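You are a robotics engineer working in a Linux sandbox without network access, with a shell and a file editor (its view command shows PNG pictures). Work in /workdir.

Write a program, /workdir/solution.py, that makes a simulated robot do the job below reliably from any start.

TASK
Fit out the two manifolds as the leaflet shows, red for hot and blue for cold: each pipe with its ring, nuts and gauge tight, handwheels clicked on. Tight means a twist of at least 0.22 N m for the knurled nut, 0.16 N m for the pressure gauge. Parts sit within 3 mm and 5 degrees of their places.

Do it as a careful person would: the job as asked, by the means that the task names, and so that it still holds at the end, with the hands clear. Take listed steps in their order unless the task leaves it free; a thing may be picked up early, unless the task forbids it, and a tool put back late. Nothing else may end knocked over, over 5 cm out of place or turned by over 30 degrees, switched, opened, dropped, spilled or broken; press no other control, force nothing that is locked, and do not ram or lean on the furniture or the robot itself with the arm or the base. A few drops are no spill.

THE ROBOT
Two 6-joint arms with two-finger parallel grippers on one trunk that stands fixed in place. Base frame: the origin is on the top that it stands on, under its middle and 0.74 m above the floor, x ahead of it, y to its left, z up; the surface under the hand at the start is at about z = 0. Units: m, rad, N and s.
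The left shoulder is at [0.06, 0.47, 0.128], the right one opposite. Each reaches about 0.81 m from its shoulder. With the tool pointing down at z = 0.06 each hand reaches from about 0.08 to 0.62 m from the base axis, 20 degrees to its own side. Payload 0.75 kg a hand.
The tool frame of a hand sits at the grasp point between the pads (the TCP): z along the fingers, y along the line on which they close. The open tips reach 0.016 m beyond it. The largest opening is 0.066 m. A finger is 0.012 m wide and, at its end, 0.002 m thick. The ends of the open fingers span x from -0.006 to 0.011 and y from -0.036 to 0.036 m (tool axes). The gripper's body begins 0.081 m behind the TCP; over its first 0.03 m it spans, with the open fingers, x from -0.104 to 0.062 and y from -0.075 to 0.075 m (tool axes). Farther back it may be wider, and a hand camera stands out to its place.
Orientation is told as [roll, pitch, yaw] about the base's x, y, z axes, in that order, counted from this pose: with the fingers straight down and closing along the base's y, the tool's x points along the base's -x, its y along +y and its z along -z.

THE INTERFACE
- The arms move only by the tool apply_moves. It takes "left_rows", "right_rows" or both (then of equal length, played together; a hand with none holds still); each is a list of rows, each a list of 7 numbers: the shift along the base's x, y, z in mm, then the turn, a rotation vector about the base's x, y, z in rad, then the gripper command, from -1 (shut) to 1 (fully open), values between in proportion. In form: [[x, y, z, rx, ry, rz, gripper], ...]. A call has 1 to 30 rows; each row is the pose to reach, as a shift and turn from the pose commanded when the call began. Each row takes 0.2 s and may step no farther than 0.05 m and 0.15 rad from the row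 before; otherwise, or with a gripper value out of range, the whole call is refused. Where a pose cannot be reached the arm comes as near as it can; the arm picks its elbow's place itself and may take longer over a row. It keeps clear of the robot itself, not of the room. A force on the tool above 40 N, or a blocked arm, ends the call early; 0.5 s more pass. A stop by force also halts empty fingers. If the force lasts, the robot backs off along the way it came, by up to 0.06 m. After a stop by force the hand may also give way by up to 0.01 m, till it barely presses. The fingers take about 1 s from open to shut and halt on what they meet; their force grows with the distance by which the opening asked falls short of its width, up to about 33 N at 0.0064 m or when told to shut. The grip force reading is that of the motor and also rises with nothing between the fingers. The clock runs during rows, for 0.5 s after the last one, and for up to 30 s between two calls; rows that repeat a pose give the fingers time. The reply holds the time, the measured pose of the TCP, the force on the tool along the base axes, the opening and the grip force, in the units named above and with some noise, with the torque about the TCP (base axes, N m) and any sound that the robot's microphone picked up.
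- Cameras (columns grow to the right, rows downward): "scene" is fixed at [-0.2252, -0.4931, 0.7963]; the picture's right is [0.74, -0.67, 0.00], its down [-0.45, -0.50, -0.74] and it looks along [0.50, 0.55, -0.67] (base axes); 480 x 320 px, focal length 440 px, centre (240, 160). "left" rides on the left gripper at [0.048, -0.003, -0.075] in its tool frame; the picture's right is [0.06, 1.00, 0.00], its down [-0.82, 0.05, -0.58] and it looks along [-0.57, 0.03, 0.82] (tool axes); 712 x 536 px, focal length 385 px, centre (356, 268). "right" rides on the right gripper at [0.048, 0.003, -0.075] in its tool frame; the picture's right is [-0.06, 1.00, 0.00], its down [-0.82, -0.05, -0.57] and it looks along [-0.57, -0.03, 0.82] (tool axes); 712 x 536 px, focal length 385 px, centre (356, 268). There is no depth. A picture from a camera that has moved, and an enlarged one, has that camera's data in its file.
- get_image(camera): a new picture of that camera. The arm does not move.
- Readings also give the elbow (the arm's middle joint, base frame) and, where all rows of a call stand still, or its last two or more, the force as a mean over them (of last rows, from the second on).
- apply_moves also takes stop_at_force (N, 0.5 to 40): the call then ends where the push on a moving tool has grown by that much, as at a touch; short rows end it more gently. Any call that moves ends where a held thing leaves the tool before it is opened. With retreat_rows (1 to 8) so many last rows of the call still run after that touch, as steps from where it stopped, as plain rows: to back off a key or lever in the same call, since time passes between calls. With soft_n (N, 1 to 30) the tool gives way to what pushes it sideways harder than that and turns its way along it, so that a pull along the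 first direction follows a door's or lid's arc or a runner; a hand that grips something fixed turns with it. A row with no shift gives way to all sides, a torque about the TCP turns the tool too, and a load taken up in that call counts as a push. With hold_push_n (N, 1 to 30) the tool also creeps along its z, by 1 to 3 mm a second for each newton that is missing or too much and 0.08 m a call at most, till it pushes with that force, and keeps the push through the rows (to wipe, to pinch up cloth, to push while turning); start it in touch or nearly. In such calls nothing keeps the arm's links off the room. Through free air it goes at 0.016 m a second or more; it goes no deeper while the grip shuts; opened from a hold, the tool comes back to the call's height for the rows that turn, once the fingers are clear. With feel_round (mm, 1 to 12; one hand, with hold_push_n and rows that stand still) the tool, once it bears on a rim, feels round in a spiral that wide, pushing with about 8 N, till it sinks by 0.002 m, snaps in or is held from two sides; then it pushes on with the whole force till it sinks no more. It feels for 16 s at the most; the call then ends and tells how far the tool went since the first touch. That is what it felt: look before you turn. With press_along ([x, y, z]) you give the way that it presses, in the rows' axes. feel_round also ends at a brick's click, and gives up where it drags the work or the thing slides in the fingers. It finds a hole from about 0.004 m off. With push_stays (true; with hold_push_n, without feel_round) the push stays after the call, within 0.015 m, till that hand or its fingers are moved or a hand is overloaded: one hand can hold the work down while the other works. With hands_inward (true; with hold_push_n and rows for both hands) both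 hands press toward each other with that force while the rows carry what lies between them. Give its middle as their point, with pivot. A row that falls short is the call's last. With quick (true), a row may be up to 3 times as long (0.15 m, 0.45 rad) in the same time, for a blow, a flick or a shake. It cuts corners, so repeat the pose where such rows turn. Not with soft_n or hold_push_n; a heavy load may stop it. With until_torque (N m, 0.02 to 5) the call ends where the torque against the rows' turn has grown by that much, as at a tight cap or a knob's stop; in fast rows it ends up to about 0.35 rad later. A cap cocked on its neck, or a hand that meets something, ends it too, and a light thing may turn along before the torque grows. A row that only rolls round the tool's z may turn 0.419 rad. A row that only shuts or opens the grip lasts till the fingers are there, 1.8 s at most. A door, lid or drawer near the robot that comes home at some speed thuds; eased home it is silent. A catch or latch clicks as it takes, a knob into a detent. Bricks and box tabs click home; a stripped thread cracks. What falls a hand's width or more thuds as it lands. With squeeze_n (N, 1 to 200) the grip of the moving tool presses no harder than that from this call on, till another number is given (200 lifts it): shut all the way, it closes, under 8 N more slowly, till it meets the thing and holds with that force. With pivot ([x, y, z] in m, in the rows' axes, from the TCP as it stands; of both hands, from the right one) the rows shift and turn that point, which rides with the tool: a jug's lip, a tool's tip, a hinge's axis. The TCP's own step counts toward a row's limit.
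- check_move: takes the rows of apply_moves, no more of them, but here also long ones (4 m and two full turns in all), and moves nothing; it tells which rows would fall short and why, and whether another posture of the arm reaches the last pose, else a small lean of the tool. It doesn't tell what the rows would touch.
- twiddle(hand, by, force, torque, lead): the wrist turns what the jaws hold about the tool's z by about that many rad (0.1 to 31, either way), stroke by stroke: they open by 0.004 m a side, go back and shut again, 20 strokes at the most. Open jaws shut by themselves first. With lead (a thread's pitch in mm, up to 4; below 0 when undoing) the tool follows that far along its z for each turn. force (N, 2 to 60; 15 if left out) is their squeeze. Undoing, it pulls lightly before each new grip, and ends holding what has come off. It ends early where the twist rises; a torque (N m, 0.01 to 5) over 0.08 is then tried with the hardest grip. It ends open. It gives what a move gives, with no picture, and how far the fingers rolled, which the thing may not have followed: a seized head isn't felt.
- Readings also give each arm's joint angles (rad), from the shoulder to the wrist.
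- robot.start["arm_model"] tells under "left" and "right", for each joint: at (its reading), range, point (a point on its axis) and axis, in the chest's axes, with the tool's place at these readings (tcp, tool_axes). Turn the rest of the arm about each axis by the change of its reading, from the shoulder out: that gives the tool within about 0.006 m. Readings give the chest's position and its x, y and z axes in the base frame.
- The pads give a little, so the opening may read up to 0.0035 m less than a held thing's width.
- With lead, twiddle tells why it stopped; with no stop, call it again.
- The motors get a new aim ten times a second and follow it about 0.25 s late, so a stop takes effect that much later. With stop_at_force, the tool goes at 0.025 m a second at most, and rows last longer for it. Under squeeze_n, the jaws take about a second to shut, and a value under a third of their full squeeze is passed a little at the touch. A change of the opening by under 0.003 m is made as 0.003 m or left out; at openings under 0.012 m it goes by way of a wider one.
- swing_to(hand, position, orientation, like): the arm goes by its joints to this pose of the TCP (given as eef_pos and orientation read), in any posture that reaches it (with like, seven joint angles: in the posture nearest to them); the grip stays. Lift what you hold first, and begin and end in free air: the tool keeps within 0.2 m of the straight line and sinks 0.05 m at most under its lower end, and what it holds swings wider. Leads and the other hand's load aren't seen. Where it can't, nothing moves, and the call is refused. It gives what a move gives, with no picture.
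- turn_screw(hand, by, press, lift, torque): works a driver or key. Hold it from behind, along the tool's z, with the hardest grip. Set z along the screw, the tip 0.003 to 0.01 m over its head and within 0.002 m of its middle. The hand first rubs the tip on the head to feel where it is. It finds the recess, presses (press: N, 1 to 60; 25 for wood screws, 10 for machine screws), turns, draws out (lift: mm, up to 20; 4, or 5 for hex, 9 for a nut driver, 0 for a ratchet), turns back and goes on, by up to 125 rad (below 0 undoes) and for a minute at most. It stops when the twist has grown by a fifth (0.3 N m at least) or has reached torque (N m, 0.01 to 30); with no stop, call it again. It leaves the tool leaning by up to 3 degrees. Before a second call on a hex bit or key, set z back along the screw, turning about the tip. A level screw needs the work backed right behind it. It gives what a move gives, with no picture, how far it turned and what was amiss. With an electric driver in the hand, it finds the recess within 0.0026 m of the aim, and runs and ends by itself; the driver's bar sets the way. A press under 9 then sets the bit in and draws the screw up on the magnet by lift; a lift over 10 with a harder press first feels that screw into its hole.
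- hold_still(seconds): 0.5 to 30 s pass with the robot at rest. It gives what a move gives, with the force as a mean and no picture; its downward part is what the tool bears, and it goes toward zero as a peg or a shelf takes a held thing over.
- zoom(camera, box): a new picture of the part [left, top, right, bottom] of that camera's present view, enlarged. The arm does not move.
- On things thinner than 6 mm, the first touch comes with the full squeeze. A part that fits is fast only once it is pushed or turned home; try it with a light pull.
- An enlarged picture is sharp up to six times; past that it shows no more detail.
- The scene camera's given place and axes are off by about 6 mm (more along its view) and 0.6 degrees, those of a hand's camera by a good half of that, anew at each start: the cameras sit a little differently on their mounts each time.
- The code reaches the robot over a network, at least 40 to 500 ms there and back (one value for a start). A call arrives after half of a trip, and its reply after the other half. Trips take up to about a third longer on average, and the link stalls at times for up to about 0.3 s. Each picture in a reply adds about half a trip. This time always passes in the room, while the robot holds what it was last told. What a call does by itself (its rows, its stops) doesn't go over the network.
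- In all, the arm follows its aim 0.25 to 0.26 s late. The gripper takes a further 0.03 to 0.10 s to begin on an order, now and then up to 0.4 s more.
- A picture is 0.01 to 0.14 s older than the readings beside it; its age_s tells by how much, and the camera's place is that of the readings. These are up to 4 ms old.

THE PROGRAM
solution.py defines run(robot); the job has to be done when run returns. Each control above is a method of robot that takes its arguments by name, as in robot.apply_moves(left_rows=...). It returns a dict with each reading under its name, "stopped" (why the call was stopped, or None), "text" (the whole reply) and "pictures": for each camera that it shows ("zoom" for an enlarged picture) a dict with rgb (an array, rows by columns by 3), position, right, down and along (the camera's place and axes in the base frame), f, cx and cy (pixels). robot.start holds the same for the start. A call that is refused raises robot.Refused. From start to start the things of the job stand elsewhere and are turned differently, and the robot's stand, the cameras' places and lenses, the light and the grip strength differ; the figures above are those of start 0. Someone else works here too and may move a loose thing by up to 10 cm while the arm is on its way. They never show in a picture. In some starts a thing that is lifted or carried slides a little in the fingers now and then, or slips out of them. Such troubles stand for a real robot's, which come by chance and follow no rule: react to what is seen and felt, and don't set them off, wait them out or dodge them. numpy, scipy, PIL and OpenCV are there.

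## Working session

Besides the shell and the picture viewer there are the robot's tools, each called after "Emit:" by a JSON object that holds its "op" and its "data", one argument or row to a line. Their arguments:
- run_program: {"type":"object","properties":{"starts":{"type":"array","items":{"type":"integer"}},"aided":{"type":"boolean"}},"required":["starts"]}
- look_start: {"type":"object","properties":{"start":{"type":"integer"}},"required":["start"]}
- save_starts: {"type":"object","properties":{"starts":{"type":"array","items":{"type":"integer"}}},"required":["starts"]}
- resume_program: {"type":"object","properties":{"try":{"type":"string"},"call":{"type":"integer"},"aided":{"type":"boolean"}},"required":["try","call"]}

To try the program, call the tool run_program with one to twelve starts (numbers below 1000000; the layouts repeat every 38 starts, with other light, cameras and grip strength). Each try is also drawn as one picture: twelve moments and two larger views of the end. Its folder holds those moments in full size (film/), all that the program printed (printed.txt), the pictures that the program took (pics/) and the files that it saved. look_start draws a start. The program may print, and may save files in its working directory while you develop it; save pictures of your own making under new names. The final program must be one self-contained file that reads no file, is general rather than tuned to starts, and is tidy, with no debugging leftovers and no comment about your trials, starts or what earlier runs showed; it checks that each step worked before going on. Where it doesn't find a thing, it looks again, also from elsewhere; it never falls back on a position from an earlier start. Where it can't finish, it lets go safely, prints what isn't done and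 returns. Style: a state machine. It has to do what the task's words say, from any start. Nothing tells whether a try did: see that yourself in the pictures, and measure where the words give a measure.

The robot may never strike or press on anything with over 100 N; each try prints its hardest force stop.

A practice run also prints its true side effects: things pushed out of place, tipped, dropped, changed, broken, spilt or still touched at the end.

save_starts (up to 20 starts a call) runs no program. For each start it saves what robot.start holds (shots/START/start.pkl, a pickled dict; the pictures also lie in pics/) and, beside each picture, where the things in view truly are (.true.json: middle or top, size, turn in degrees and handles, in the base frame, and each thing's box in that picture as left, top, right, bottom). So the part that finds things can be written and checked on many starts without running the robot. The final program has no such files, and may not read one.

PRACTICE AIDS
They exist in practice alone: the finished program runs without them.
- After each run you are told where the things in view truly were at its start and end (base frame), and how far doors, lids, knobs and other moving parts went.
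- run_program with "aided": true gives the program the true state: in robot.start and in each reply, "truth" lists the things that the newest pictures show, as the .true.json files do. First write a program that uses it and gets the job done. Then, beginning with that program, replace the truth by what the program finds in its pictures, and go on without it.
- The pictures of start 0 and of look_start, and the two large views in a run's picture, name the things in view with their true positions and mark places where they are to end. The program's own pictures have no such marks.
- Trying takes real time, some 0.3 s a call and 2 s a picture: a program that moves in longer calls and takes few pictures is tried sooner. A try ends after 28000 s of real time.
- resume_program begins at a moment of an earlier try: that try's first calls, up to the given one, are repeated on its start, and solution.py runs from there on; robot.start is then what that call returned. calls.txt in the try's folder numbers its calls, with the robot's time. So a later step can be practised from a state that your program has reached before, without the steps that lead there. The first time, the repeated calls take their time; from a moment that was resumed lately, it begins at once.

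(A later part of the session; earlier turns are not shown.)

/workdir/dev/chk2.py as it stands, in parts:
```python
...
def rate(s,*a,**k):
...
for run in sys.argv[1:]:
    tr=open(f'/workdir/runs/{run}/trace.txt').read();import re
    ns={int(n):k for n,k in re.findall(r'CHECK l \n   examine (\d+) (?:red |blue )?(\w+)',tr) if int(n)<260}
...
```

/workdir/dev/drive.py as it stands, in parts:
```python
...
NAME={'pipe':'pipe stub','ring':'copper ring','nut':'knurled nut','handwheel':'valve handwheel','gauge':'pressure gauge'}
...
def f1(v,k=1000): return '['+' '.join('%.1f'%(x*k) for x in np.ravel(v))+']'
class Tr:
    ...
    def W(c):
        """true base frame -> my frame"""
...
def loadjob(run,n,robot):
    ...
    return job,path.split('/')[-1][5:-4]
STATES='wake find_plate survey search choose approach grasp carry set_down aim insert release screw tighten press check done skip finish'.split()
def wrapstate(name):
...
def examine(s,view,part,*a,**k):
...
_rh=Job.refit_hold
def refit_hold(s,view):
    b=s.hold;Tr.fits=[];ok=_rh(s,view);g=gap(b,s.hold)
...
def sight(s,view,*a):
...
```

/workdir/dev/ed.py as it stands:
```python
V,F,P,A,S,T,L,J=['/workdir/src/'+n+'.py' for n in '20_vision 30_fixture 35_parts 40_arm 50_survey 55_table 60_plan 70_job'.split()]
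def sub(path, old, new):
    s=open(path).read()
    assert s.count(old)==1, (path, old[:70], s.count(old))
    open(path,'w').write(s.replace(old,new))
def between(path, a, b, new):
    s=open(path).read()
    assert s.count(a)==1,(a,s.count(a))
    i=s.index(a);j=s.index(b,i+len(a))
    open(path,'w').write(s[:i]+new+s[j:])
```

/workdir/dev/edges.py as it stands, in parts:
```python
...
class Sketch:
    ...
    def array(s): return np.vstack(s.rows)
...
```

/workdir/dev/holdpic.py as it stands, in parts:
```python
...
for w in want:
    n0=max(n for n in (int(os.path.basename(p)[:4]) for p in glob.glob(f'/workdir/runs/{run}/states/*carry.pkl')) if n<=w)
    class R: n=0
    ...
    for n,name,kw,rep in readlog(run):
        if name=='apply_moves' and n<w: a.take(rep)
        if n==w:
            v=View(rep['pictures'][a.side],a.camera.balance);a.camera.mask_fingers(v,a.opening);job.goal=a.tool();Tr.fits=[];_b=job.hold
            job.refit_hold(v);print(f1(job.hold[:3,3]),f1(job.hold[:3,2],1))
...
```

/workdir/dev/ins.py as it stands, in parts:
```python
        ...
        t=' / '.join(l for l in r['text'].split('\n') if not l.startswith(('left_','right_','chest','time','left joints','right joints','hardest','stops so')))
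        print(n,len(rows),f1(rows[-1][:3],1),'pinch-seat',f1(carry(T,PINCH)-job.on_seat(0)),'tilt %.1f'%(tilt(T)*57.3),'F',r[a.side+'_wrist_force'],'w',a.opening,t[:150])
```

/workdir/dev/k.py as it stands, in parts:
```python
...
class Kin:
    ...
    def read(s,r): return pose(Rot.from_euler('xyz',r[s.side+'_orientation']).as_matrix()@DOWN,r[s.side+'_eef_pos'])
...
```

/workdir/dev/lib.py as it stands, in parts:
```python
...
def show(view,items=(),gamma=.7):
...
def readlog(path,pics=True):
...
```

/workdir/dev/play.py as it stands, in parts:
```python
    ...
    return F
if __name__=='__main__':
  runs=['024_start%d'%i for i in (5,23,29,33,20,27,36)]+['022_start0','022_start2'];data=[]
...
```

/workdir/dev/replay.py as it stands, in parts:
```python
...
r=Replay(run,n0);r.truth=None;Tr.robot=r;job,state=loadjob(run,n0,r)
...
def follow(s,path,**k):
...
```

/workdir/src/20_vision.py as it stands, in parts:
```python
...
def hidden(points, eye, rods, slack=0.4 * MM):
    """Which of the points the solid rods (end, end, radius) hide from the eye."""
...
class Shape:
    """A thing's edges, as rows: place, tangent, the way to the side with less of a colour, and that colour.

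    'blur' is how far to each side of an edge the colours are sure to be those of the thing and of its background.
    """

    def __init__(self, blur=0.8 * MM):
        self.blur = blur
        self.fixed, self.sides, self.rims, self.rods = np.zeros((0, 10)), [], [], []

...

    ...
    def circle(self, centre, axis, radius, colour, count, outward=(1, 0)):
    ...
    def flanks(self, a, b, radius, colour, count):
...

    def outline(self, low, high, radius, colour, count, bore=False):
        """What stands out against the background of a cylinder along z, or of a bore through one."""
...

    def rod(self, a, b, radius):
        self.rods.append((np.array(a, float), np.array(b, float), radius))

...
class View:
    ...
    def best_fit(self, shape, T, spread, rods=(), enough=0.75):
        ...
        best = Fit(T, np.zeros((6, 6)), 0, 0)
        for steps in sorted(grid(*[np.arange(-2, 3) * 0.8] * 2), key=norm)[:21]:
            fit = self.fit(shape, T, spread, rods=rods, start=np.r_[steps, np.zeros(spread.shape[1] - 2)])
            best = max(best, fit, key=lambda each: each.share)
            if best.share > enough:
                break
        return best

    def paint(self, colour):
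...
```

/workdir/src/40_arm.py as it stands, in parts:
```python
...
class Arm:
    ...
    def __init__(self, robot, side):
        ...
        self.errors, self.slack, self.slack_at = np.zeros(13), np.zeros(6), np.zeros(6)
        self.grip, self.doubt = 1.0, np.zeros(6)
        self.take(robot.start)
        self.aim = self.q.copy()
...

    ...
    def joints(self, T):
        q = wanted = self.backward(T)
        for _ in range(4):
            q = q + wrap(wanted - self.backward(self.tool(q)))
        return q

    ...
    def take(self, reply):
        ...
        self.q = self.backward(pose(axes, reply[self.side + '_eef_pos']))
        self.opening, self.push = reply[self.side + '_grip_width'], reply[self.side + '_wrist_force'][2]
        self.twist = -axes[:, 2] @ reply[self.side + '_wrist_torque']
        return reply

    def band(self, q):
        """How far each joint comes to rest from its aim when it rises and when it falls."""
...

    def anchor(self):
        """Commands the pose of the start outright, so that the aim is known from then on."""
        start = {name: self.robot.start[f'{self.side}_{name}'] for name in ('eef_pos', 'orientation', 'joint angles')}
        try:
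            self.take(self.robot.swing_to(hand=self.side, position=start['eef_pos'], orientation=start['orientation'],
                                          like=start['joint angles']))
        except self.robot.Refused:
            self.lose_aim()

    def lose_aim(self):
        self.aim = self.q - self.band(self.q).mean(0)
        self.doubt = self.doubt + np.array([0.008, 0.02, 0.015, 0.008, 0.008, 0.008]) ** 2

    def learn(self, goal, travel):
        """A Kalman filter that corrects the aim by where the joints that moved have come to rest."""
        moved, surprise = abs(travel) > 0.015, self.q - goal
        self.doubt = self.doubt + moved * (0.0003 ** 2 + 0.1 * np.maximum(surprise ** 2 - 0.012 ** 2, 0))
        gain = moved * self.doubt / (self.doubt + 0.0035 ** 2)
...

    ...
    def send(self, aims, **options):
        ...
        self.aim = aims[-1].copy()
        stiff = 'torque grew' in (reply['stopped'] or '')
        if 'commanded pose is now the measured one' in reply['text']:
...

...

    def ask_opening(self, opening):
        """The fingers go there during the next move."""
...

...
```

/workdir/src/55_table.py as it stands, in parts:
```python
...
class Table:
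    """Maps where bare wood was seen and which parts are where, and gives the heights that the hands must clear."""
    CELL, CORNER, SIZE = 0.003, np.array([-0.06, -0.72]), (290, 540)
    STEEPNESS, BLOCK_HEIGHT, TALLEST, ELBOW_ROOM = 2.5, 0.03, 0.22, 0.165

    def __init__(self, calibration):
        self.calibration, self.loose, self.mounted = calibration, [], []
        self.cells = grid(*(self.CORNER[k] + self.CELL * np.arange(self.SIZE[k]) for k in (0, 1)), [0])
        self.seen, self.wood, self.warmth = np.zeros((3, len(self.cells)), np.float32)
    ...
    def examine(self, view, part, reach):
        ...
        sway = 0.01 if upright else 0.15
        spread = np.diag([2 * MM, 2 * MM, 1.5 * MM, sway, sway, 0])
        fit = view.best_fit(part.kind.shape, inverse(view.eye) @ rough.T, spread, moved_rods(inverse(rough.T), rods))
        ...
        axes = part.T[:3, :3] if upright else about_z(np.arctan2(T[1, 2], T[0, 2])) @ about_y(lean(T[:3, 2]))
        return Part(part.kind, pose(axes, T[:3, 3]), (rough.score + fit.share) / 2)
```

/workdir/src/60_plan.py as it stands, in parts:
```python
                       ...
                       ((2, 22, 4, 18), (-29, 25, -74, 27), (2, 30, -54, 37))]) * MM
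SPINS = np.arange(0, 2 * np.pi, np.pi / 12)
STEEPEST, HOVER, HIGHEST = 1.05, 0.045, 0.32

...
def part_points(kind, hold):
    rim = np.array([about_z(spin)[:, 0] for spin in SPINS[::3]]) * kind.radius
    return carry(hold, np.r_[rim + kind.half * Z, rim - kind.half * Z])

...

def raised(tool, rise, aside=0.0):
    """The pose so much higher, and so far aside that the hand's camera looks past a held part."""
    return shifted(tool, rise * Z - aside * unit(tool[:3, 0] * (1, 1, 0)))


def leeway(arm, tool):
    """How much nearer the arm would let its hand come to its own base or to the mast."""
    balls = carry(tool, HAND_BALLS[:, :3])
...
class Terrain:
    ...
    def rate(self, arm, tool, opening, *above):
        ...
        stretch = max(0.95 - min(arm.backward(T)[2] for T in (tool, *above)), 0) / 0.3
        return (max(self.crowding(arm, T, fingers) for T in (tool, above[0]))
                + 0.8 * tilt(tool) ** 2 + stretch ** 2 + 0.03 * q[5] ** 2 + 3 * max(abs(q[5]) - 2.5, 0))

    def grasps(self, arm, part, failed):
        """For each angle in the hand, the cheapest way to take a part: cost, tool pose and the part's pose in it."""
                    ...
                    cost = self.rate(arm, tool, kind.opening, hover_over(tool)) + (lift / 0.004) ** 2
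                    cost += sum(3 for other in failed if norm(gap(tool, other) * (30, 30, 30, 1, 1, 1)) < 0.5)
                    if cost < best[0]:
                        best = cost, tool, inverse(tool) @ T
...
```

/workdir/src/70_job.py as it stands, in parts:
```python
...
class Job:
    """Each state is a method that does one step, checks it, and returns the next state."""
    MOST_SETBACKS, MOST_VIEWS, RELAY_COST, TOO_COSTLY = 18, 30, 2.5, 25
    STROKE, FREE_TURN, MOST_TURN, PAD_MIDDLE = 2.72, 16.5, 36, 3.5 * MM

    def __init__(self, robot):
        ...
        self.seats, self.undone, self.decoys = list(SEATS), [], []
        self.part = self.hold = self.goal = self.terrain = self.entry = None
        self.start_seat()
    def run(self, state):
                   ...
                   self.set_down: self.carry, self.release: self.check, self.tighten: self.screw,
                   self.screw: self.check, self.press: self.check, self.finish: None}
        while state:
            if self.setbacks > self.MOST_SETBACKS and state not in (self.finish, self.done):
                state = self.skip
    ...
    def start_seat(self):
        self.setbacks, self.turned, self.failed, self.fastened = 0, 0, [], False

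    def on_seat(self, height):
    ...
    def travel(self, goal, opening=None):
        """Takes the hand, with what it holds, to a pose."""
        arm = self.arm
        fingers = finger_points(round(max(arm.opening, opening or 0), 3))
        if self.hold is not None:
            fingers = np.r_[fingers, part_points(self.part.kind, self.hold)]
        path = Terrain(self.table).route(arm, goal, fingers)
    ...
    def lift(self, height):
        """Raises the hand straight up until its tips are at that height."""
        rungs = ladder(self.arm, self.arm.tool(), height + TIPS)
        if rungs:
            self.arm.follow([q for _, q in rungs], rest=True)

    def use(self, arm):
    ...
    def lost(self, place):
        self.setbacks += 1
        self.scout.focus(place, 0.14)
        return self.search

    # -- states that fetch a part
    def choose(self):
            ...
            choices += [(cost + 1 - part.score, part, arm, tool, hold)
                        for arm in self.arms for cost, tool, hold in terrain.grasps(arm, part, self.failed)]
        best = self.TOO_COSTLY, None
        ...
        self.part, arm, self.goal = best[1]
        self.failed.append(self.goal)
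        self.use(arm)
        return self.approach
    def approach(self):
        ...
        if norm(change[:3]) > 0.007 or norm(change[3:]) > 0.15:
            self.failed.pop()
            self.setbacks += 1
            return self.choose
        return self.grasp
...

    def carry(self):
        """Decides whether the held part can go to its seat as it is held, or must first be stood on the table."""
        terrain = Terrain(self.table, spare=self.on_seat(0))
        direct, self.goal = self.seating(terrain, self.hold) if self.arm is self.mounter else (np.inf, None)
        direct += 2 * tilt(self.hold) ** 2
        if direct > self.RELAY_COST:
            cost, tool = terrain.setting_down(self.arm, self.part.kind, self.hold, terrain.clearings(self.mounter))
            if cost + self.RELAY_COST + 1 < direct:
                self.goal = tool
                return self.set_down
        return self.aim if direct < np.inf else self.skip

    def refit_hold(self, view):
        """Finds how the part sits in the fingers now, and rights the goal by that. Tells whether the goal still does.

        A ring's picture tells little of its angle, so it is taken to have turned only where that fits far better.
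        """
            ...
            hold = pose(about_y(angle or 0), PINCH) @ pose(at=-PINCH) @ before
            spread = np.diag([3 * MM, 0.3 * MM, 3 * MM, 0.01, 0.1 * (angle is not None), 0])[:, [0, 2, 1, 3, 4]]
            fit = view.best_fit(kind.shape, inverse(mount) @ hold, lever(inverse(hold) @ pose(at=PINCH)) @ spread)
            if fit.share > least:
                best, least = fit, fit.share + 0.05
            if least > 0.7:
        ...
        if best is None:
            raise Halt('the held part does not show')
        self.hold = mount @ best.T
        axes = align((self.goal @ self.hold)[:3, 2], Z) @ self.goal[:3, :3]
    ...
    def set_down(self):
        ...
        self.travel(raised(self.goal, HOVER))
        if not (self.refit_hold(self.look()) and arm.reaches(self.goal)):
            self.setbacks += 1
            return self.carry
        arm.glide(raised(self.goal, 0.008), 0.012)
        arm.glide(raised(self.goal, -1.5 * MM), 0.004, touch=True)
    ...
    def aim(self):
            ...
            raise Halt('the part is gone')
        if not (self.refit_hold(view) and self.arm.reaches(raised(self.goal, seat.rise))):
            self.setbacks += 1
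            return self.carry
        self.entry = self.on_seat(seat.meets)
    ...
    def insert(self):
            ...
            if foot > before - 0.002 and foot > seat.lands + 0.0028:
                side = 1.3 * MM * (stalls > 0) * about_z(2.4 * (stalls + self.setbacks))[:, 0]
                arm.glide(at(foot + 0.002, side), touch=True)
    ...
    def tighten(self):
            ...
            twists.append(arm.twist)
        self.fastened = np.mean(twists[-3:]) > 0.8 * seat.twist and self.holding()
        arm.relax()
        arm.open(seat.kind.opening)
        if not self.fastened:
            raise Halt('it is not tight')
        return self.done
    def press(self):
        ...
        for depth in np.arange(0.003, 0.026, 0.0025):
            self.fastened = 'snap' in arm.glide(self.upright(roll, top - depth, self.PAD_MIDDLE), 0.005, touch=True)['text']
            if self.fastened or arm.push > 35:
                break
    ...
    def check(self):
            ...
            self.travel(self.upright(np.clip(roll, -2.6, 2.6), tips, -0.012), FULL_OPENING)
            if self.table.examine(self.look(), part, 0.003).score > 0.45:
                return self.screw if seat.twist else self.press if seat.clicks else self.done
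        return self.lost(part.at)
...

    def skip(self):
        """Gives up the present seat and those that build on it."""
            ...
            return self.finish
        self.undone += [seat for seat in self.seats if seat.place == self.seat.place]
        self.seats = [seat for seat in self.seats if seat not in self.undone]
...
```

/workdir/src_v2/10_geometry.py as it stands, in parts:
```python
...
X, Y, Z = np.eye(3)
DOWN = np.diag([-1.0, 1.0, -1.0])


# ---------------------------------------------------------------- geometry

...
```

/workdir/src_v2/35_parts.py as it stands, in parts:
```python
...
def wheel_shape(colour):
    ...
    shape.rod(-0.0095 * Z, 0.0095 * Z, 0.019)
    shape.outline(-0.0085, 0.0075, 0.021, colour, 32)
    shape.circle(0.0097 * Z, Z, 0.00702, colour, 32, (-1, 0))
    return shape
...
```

View /workdir/v/a.png

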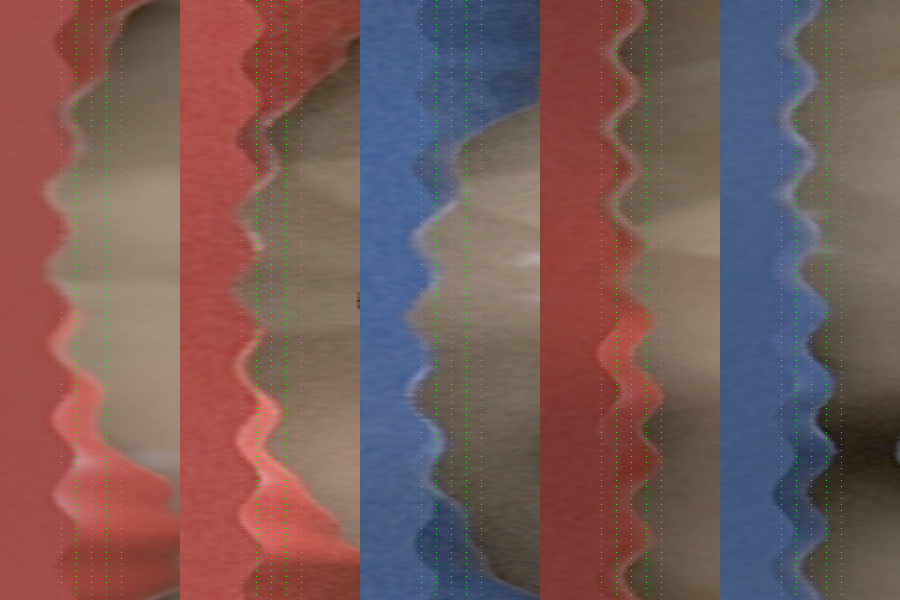

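```bash
cd /workdir/dev
cat > e1.py <<'E'
from ed import *
# lobed outline
between(V,"    def outline(self","    def rod(self",'''    def outline(self, low, high, radius, colour, count, bore=False, ripple=0.0):
        """What stands out against the background of a cylinder along z, or of a bore; 'ripple' gives it eight lobes."""
        angles = (np.arange(count)[:, None] + 0.5) * 2 * np.pi / count
        radial = np.cos(angles) * X + np.sin(angles) * Y
        places = radial * (radius + ripple * np.cos(8 * angles))
        walls = unit(radial + np.cross(Z, radial) * np.sin(8 * angles) * 8 * ripple / radius)
        for z, other in ((low, high), (high, low)):
            self.rims.append((places + z * Z, -walls if bore else walls, other - z, colour, bore))
        if ripple:
            self.spins = (-np.pi / 12, 0, np.pi / 12)
        elif not bore:
            self.flanks(low * Z, high * Z, radius, colour, int(count * (high - low) / (2 * np.pi * radius)) + 1)

''')
sub(V,"        self.blur = blur\n","        self.blur, self.spins = blur, (0,)\n")
sub(V,'''background.
    """

    def __init__(self, blur''','''background.
    'spins' are the turns about z from which to try a fit.
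    """

    def __init__(self, blur''')
between(V,"        for steps in sorted(grid(","            if best.share > enough",'''        for steps in sorted(grid(*[np.arange(-2, 3) * 0.8] * 2), key=norm)[:21]:
            for spin in shape.spins:
                spun = pose(about_z(spin))
                fit = self.fit(shape, T @ spun, lever(spun.T) @ spread, rods=moved_rods(spun.T, rods),
                               start=np.r_[steps, np.zeros(spread.shape[1] - 2)])
                best = max(best, fit, key=lambda each: each.share)
''')
sub(P,"    shape.outline(-0.0085, 0.0075, 0.021, colour, 32)\n","    shape.outline(-0.0085, 0.007, 0.02125, colour, 64, ripple=0.00075)\n")
sub(T,"spread = np.diag([2 * MM, 2 * MM, 1.5 * MM, sway, sway, 0])","spread = np.diag([2 * MM, 2 * MM, 1.5 * MM, sway, sway, 0.2])")
sub(T,"        self.calibration, self.loose, self.mounted = calibration, [], []\n","        self.calibration, self.loose, self.mounted, self.failed = calibration, [], [], []\n")
sub(T,'''and gives the heights that the hands must clear."""''','''and gives the heights that the hands must clear.

    'failed' are the tool's poses at which work on the present seat has gone wrong.
    """''')
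# arm
sub(A,"        self.grip, self.doubt = 1.0, np.zeros(6)\n","        self.grip, self.doubt, self.adrift = 1.0, np.zeros(6), True\n")
sub(A,"        self.twist = -axes[:, 2] @ reply[self.side + '_wrist_torque']\n","        self.twist, self.posture = -axes[:, 2] @ reply[self.side + '_wrist_torque'], reply[self.side + '_joint angles']\n")
between(A,"    def anchor(self)","    def learn(self",'''    def anchor(self):
        """In free air, commands the aim outright if a stop has left it in doubt."""
        if self.adrift:
            T = self.forward(self.aim)
            angles = Rotation.from_matrix(T[:3, :3] @ DOWN).as_euler('xyz')
            try:
                self.take(self.robot.swing_to(hand=self.side, position=T[:3, 3].tolist(), orientation=angles.tolist(),
                                              like=list(self.posture)))
                self.doubt, self.adrift = np.zeros(6), False
            except self.robot.Refused:
                self.lose_aim(self.q - self.band(self.q).mean(0))

    def lose_aim(self, guess):
        self.aim, self.adrift = guess, True
        self.doubt = self.doubt + np.array([0.008, 0.02, 0.015, 0.008, 0.008, 0.02]) ** 2

''')
between(A,"        stiff = 'torque grew' in","        return reply\n\n    def follow",'''        if 'torque grew' in (reply['stopped'] or ''):
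            self.lose_aim(np.r_[self.aim[:5], self.q[5] - 0.02])
        elif reply['stopped']:
            self.lose_aim(self.q - self.band(self.q).mean(0))
            raise Halt(reply['stopped'])
''')
sub(A,"                self.lose_aim()\n                raise Halt('the arm fell short')","                self.lose_aim(self.q - self.band(self.q).mean(0))\n                raise Halt('the arm fell short')")
between(A,"        for _ in range(4):\n            miss = carry(self.tool(), point)","    def ask_opening",'''        goal = T
        for count in range(5):
            miss = carry(self.tool(), point) - carry(T, point)
            if norm(miss * (1, 1, 0.5)) < within:
                break
            goal = shifted(goal, -0.4 * (count > 1) * np.clip(miss, -0.004, 0.004))
            self.glide(goal, 0.01, **options)

''')
# plan
between(L,"def raised(","def leeway",'''def raised(tool, rise, aside=0.0):
    """The pose so much higher, and drawn back until a pipe under the held part is so far 'aside' of it for the camera."""
    ahead = tool[:3, 0] * (1, 1, 0)
    return shifted(tool, rise * Z - (aside and aside + 0.025 * tool[2, 0]) * ahead / (ahead @ ahead))


''')
sub(L,'''        return (max(self.crowding(arm, T, fingers) for T in (tool, above[0]))
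''','''        failures = sum(norm(gap(tool, other) * (30, 30, 30, 1, 1, 1)) < 0.5 for other in self.table.failed)
        return (max(self.crowding(arm, T, fingers) for T in (tool, above[0])) + 1.5 * failures
''')
sub(L,"    def grasps(self, arm, part, failed):","    def grasps(self, arm, part):")
sub(L,"                    cost += sum(3 for other in failed if norm(gap(tool, other) * (30, 30, 30, 1, 1, 1)) < 0.5)\n","")
# job
sub(J,"    MOST_SETBACKS, MOST_VIEWS, RELAY_COST, TOO_COSTLY = 18, 30, 2.5, 25\n","    MOST_SETBACKS, MOST_CARRIES, MOST_VIEWS, RELAY_COST, TOO_COSTLY = 24, 12, 30, 2.5, 25\n")
sub(J,"""self.screw: self.check, self.press: self.check, self.finish: None}""","""self.screw: self.check, self.press: self.check, self.let_go: self.skip, self.finish: None}""")
sub(J,"if self.setbacks > self.MOST_SETBACKS and state not in (self.finish, self.done):","if self.setbacks > self.MOST_SETBACKS and self.hold is None and state not in (self.finish, self.done):")
sub(J,"        self.setbacks, self.turned, self.failed, self.fastened = 0, 0, [], False\n","        self.setbacks, self.carries, self.turned, self.table.failed = 0, 0, 0, []\n")
sub(J,"self.part = self.hold = self.goal = self.terrain = self.entry = None","self.part = self.hold = self.goal = self.entry = None")
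sub(J,'''        arm = self.arm
        fingers = finger_points(round(''','''        arm = self.arm
        if arm.adrift:
            self.lift(arm.tool()[2, 3] + 0.02)
        fingers = finger_points(round(''')
sub(J,'''        rungs = ladder(self.arm, self.arm.tool(), height + TIPS)
        if rungs:
            self.arm.follow([q for _, q in rungs], rest=True)
''','''        rungs = ladder(self.arm, self.arm.tool(), min(height + TIPS, HIGHEST))
        if rungs:
            self.arm.follow([q for _, q in rungs], rest=True)
        self.arm.anchor()
''')
sub(J,"terrain.grasps(arm, part, self.failed)","terrain.grasps(arm, part)")
sub(J,"        self.failed.append(self.goal)\n","")
sub(J,"            self.failed.pop()\n            self.setbacks += 1\n","            self.setbacks += 1\n")
sub(J,"        self.failed.pop()\n        hold = inverse","        self.carries = 0\n        hold = inverse")
between(J,"    def carry(self):","    def refit_hold",'''    def carry(self):
        """Decides whether the held part goes to its seat as it is held, or is first stood on the table to be taken anew."""
        terrain = Terrain(self.table, spare=self.on_seat(0))
        direct, self.goal = self.seating(terrain, self.hold) if self.arm is self.mounter else (np.inf, None)
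        direct += 2 * tilt(self.hold) ** 2 + 0.3 * self.carries ** 2
        self.carries += 1
        if self.carries > self.MOST_CARRIES:
            return self.let_go
        if direct > self.RELAY_COST:
            cost, tool = terrain.setting_down(self.arm, self.part.kind, self.hold, terrain.clearings(self.mounter))
            if cost + self.RELAY_COST + 1 < direct:
                self.goal = tool
                return self.set_down
        return self.aim if direct < np.inf else self.let_go

''')
sub(J,"""[:, [0, 2, 1, 3, 4]]
            fit = view.best_fit(kind.shape, inverse(mount) @ hold, lever(inverse(hold) @ pose(at=PINCH)) @ spread)
""","""[:, [0, 2, 1, 3, 4]]
            spread = np.c_[lever(inverse(hold) @ pose(at=PINCH)) @ spread, (0, 0, 0, 0, 0, 0.2)]
            fit = view.best_fit(kind.shape, inverse(mount) @ hold, spread)
""")
sub(J,"            raise Halt('the held part does not show')\n","            self.table.failed.append(self.goal)\n            return False\n")
sub(J,"""        if not (self.refit_hold(self.look()) and arm.reaches(self.goal)):
            self.setbacks += 1
            return self.carry
""","""        if not (self.refit_hold(self.look()) and arm.reaches(self.goal)):
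            return self.carry
""")
sub(J,"""self.arm.reaches(raised(self.goal, seat.rise))):
            self.setbacks += 1
""","""self.arm.reaches(raised(self.goal, seat.rise))):
""")
sub(J,"side = 1.3 * MM * (stalls > 0) * about_z(2.4 * (stalls + self.setbacks))[:, 0]","side = min(0.6 + 0.7 * self.carries, 2.6) * MM * (stalls > 0) * about_z(1.9 * (stalls + self.setbacks))[:, 0]")
sub(J,"""        self.fastened = np.mean(twists[-3:]) > 0.8 * seat.twist and self.holding()
""","""        tight = np.mean(twists[-3:]) > 0.9 * seat.twist and self.holding()
""")
sub(J,"        if not self.fastened:\n            raise Halt('it is not tight')","        if not tight:\n            raise Halt('it is not tight')")
sub(J,"            self.fastened = 'snap' in","            clicked = 'snap' in")
sub(J,"if self.fastened or arm.push > 35","if clicked or arm.push > 35")
sub(J,"        if not self.fastened:\n            raise Halt('there was no click')","        if not clicked:\n            raise Halt('there was no click')")
between(J,"            if self.table.examine(self.look(), part, 0.003)","                return self.screw if seat.twist",'''            if self.table.seated(self.look(), part):
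''')
sub(T,'''        return Part(part.kind, pose(axes, T[:3, 3]), (rough.score + fit.share) / 2)
''','''        return Part(part.kind, pose(axes, T[:3, 3]), (rough.score + fit.share) / 2)

    def seated(self, view, part):
        """Whether a part shows on its seat. A red pipe's edge on brass looks like a thin ring, so a ring's face must show."""
        found = self.examine(view, part, 0.003)
        if part.kind is not RING:
            return found.score > 0.5
        face = carry(found.T, np.r_[CIRCLE * 0.0103 + 0.0045 * Z, CIRCLE * 0.0112 + 0.002 * Z])
        rods = [found.rod(), (found.at, found.at + 0.056 * Z, 0.0085)]
        pixels = view.pixel(carry(inverse(view.eye), face[~hidden(face, view.eye[:3, 3], rods)]))
        return found.score > 0.6 and view.sample(view.paint(COPPER), pixels).sum() > 0.53 * view.sees(pixels).sum()
''')
sub(L,"SPINS = np.arange(0, 2 * np.pi, np.pi / 12)\n","")
sub(L,"    rim = np.array([about_z(spin)[:, 0] for spin in SPINS[::3]]) * kind.radius\n","    rim = CIRCLE[::3] * kind.radius\n")
sub('/workdir/src/10_geometry.py',"DOWN = np.diag([-1.0, 1.0, -1.0])\n","DOWN = np.diag([-1.0, 1.0, -1.0])\nSPINS = np.arange(0, 2 * np.pi, np.pi / 12)\nCIRCLE = np.outer(np.cos(SPINS), X) + np.outer(np.sin(SPINS), Y)\n")
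sub(J,"""        self.setbacks += 1
        place = arm.tool()[:3, 3]
""","""        self.setbacks += 1
        self.table.failed.append(arm.tool() if self.goal is None else self.goal)
        place = arm.tool()[:3, 3]
""")
between(J,"    def skip(self):","        self.undone += [seat",'''    def let_go(self):
        """Lays a part that can't be stood upright on the table just as it is held."""
        arm, kind, axes = self.arm, self.part.kind, self.arm.tool()[:3, :3]
        lowest = (np.r_[finger_points(kind.opening), part_points(kind, self.hold)] @ axes[2]).min()
        terrain = Terrain(self.table)
        tools = [pose(about_z(spin) @ axes, place + (0.002 - lowest) * Z)
                 for place in terrain.clearings(arm) for spin in SPINS[::2]]
        tool = min(tools, key=lambda T: terrain.rate(arm, T, kind.opening, raised(T, HOVER)), default=arm.tool())
        try:
            self.travel(raised(tool, HOVER))
            arm.glide(tool, 0.008, touch=True)
        finally:
            self.hold = None
            arm.open(kind.opening)
        return self.lost(tool[:3, 3])

    def skip(self):
        """Gives up the present seat and those that build on it."""
        if self.calibration.place is None or not self.seats:
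            return self.finish
''')
E
python e1.py; sed -i "s/check done skip finish'/check done let_go skip finish'/" drive.py
cat > holdeval.py <<'E'
"""holdeval.py kindword RUN.. : re-fit all held pictures, T-me in the tool frame"""
from drive import *
import re
class R: n=0
Tr.robot=R
def cases(word,runs):
  for run in runs:
    tr=open(f'/workdir/runs/{run}/trace.txt').read();ws=[int(x) for x in re.findall(r'hold (\d+) share',tr)]
    sts=sorted(int(os.path.basename(p)[:4]) for p in glob.glob(f'/workdir/runs/{run}/states/*carry.pkl'));last=None
    for n,name,kw,rep in readlog(run,False):
        if name=='apply_moves': last=rep
        if n in ws and word in rep_kind(last,kw['camera']):
            job,_=loadjob(run,max(s for s in sts if s<=n),R);a=job.arm;a.posture=0;job.table.failed=[];p=rep['pictures'][a.side];p['rgb']=cv2.imdecode(p['rgb'],1)
            v=View(p,a.camera.balance);a.camera.mask_fingers(v,last[a.side+'_grip_width']);a.q=v.q=a.backward(a.camera.read_tool(v));v.arm=a;locate(v)
            job.calibration.sight(v,moved_rods(inverse(job.calibration.plate),[p.rod() for p in job.table.mounted+[Part(job.part.kind,a.tool()@job.hold)]]))
            k=job.part.kind;ts=[carry(Tr.W(),t['centre']) for t in rep['truth'] if t['name']==NAME[k.name.split()[-1]]]
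            if ts: yield run,n,job,v,carry(inverse(a.tool()),min(ts,key=lambda c:norm(c-a.tool()[:3,3])))
def rep_kind(r,side):
    w=r[side+'_grip_width'];return 'pipe' if w<.018 else 'ring' if w<.026 else 'nut' if w<.036 else 'wheel' if w<.046 else 'gauge'
if __name__=='__main__':
  for run,n,job,v,true in cases(sys.argv[1],sys.argv[2:]):
    job.goal=job.arm.tool();Tr.fits=[];b=job.hold;job.refit_hold(v);print(run,n,'share %.2f'%max(f.share for f in Tr.fits),'prior',f1(true-b[:3,3]),'T-me',f1(true-job.hold[:3,3]),'tilt %.1f'%(lean((job.arm.tool()@job.hold)[:3,2])*57.3))
E
python holdeval.py wheel 022_start0 022_start2 028_start34
```

```text
022_start0 582 share 0.90 prior [-0.3 -0.3 -0.8] T-me [-0.1 -0.3 1.4] tilt 0.5
022_start0 613 share 0.92 prior [0.0 0.3 0.4] T-me [-0.6 0.3 1.1] tilt 1.1
022_start2 596 share 0.88 prior [-0.8 1.0 0.8] T-me [0.0 0.9 -0.7] tilt 6.6
022_start2 598 share 0.84 prior [-1.1 0.7 1.3] T-me [-0.1 0.7 -0.2] tilt 1.4
022_start2 625 share 0.84 prior [-0.4 -0.3 -0.5] T-me [0.1 -0.3 -0.6] tilt 1.4
028_start34 522 share 0.90 prior [-0.2 0.0 1.2] T-me [-0.5 0.2 1.2] tilt 0.3
028_start34 542 share 0.88 prior [-1.0 0.2 2.8] T-me [-0.5 0.2 2.1] tilt 2.5
028_start34 562 share 0.91 prior [-1.0 0.3 3.0] T-me [-0.1 0.3 1.5] tilt 6.0
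028_start34 564 share 0.93 prior [-1.0 0.8 3.4] T-me [-0.1 0.8 1.9] tilt 1.2
028_start34 585 share 0.94 prior [-0.7 0.1 2.9] T-me [-0.2 0.1 2.0] tilt 2.3
028_start34 605 share 0.92 prior [-1.1 0.1 3.8] T-me [-0.5 0.1 2.7] tilt 8.8
028_start34 607 share 0.97 prior [-0.6 0.1 3.0] T-me [-0.1 0.0 2.0] tilt 0.5
028_start34 628 share 0.97 prior [-0.8 0.5 3.3] T-me [-0.2 0.6 2.5] tilt 2.5
028_start34 649 share 0.92 prior [-0.6 0.3 3.2] T-me [0.2 0.6 2.1] tilt 1.9
028_start34 670 share 0.85 prior [-1.1 0.2 3.4] T-me [-0.4 0.4 2.5] tilt 2.5
028_start34 691 share 0.65 prior [-1.6 -0.1 3.3] T-me [-0.3 -0.1 1.8] tilt 0.6
028_start34 712 share 0.63 prior [-0.5 -0.2 2.8] T-me [1.3 -0.4 -4.2] tilt 2.5
028_start34 737 share 0.19 prior [-2.2 0.3 2.5] T-me [-0.3 0.3 -0.0] tilt 16.5
```

```bash
cd /workdir/dev; cat > wheel2.py <<'E'
from holdeval import *
from scipy.optimize import least_squares
cs=[]
for run,n,job,v,true in cases('wheel',['022_start0','022_start2','028_start34']):
    if run[:3]=='028' and n>570: break
    job.goal=job.arm.tool();job.refit_hold(v);cs.append((v,job.arm.camera.mount,job.hold,true,job.part.kind.colour))
def mk(col,lo,hi,r,cap,rip):
    s=Shape();s.rod(-0.0095 * Z, 0.0095 * Z, 0.019);s.outline(lo,hi,r,col,64,ripple=rip);s.circle(0.0097 * Z, Z, cap, col, 32, (-1, 0));return s
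for lo,hi,r,cap,rip in [(-8.5,7,21.25,7.02,.75),(-8.5,6,21.25,7.02,.75),(-8.5,8,21.25,7.02,.75),(-7.5,7,21.25,7.02,.75),(-9.5,7,21.25,7.02,.75),(-9.5,6,21.25,7.02,.75),(-9.5,6,21.25,7.1,.75),(-9.5,6,21.25,7.02,.9),(-9.5,6,21.45,7.02,.75)]:
    out=[]
    for v,m,h,true,col in cs:
        s=mk(col,lo*MM,hi*MM,r*MM,cap*MM,rip*MM);f=v.fit(s,inverse(m)@h,np.diag([3*MM]*3+[.1,.1,.2]),(4,3,2,2,2,2))
        E=s.edges(inverse(f.T)[:3,3]);_,px,nm=v.project(f.T,E);k=v.sees(px);o,st=v.probe(px[k],nm[k],E[k,9],2)
        out.append([np.minimum(abs(o),1).mean(),*(true-(m@f.T)[:3,3])*1000])
    out=np.array(out);print(lo,hi,r,cap,rip,'res %.3f'%out[:,0].mean(),out[:,1:].mean(0),out[:,3])
E
python wheel2.py
```

```text
-8.5 7 21.25 7.02 0.75 res 0.384 [-0.2   0.31  0.83] [ 1.42  1.09 -0.69 -0.22 -0.66  1.17  1.99  1.45  1.89]
-8.5 6 21.25 7.02 0.75 res 0.319 [-0.34  0.36  1.27] [1.52 1.21 0.42 0.79 0.46 1.38 1.96 1.67 1.97]
-8.5 8 21.25 7.02 0.75 res 0.460 [-0.17  0.36  0.44] [ 0.99  0.76 -1.96 -0.71  0.07  0.1   1.43  1.54  1.75]
-7.5 7 21.25 7.02 0.75 res 0.429 [-0.69  0.37  1.59] [ 2.17  1.77 -0.48  0.06 -0.46  2.04  3.12  2.9   3.23]
-9.5 7 21.25 7.02 0.75 res 0.434 [0.28 0.23 0.11] [ 0.66  0.35 -0.87 -0.36 -0.82  0.44  0.88  0.19  0.5 ]
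-9.5 6 21.25 7.02 0.75 res 0.376 [0.12 0.26 0.62] [0.85 0.51 0.26 0.64 0.32 0.85 1.14 0.55 0.43]
-9.5 6 21.25 7.1 0.75 res 0.364 [0.23 0.24 0.32] [ 0.56  0.19  0.1   0.38  0.09  0.49  0.8  -0.01  0.24]
-9.5 6 21.25 7.02 0.9 res 0.375 [0.12 0.24 0.61] [0.81 0.54 0.2  0.47 0.39 0.86 1.13 0.62 0.44]
-9.5 6 21.45 7.02 0.75 res 0.409 [0.39 0.25 0.18] [ 0.53  0.26 -0.43 -0.01 -0.32  0.51  0.65  0.23  0.16]
```

```bash
cd /workdir/dev; python - <<'E'
from ed import *
sub(P,"shape.outline(-0.0085, 0.007, 0.02125, colour, 64, ripple=0.00075)","shape.outline(-0.0094, 0.0058, 0.02125, colour, 64, ripple=0.00075)")
sub(P,"Z, 0.00702, colour","Z, 0.0071, colour")
E
cd ..; rm -rf src_v3; cp -r src src_v3
```

```text
(no output)
```

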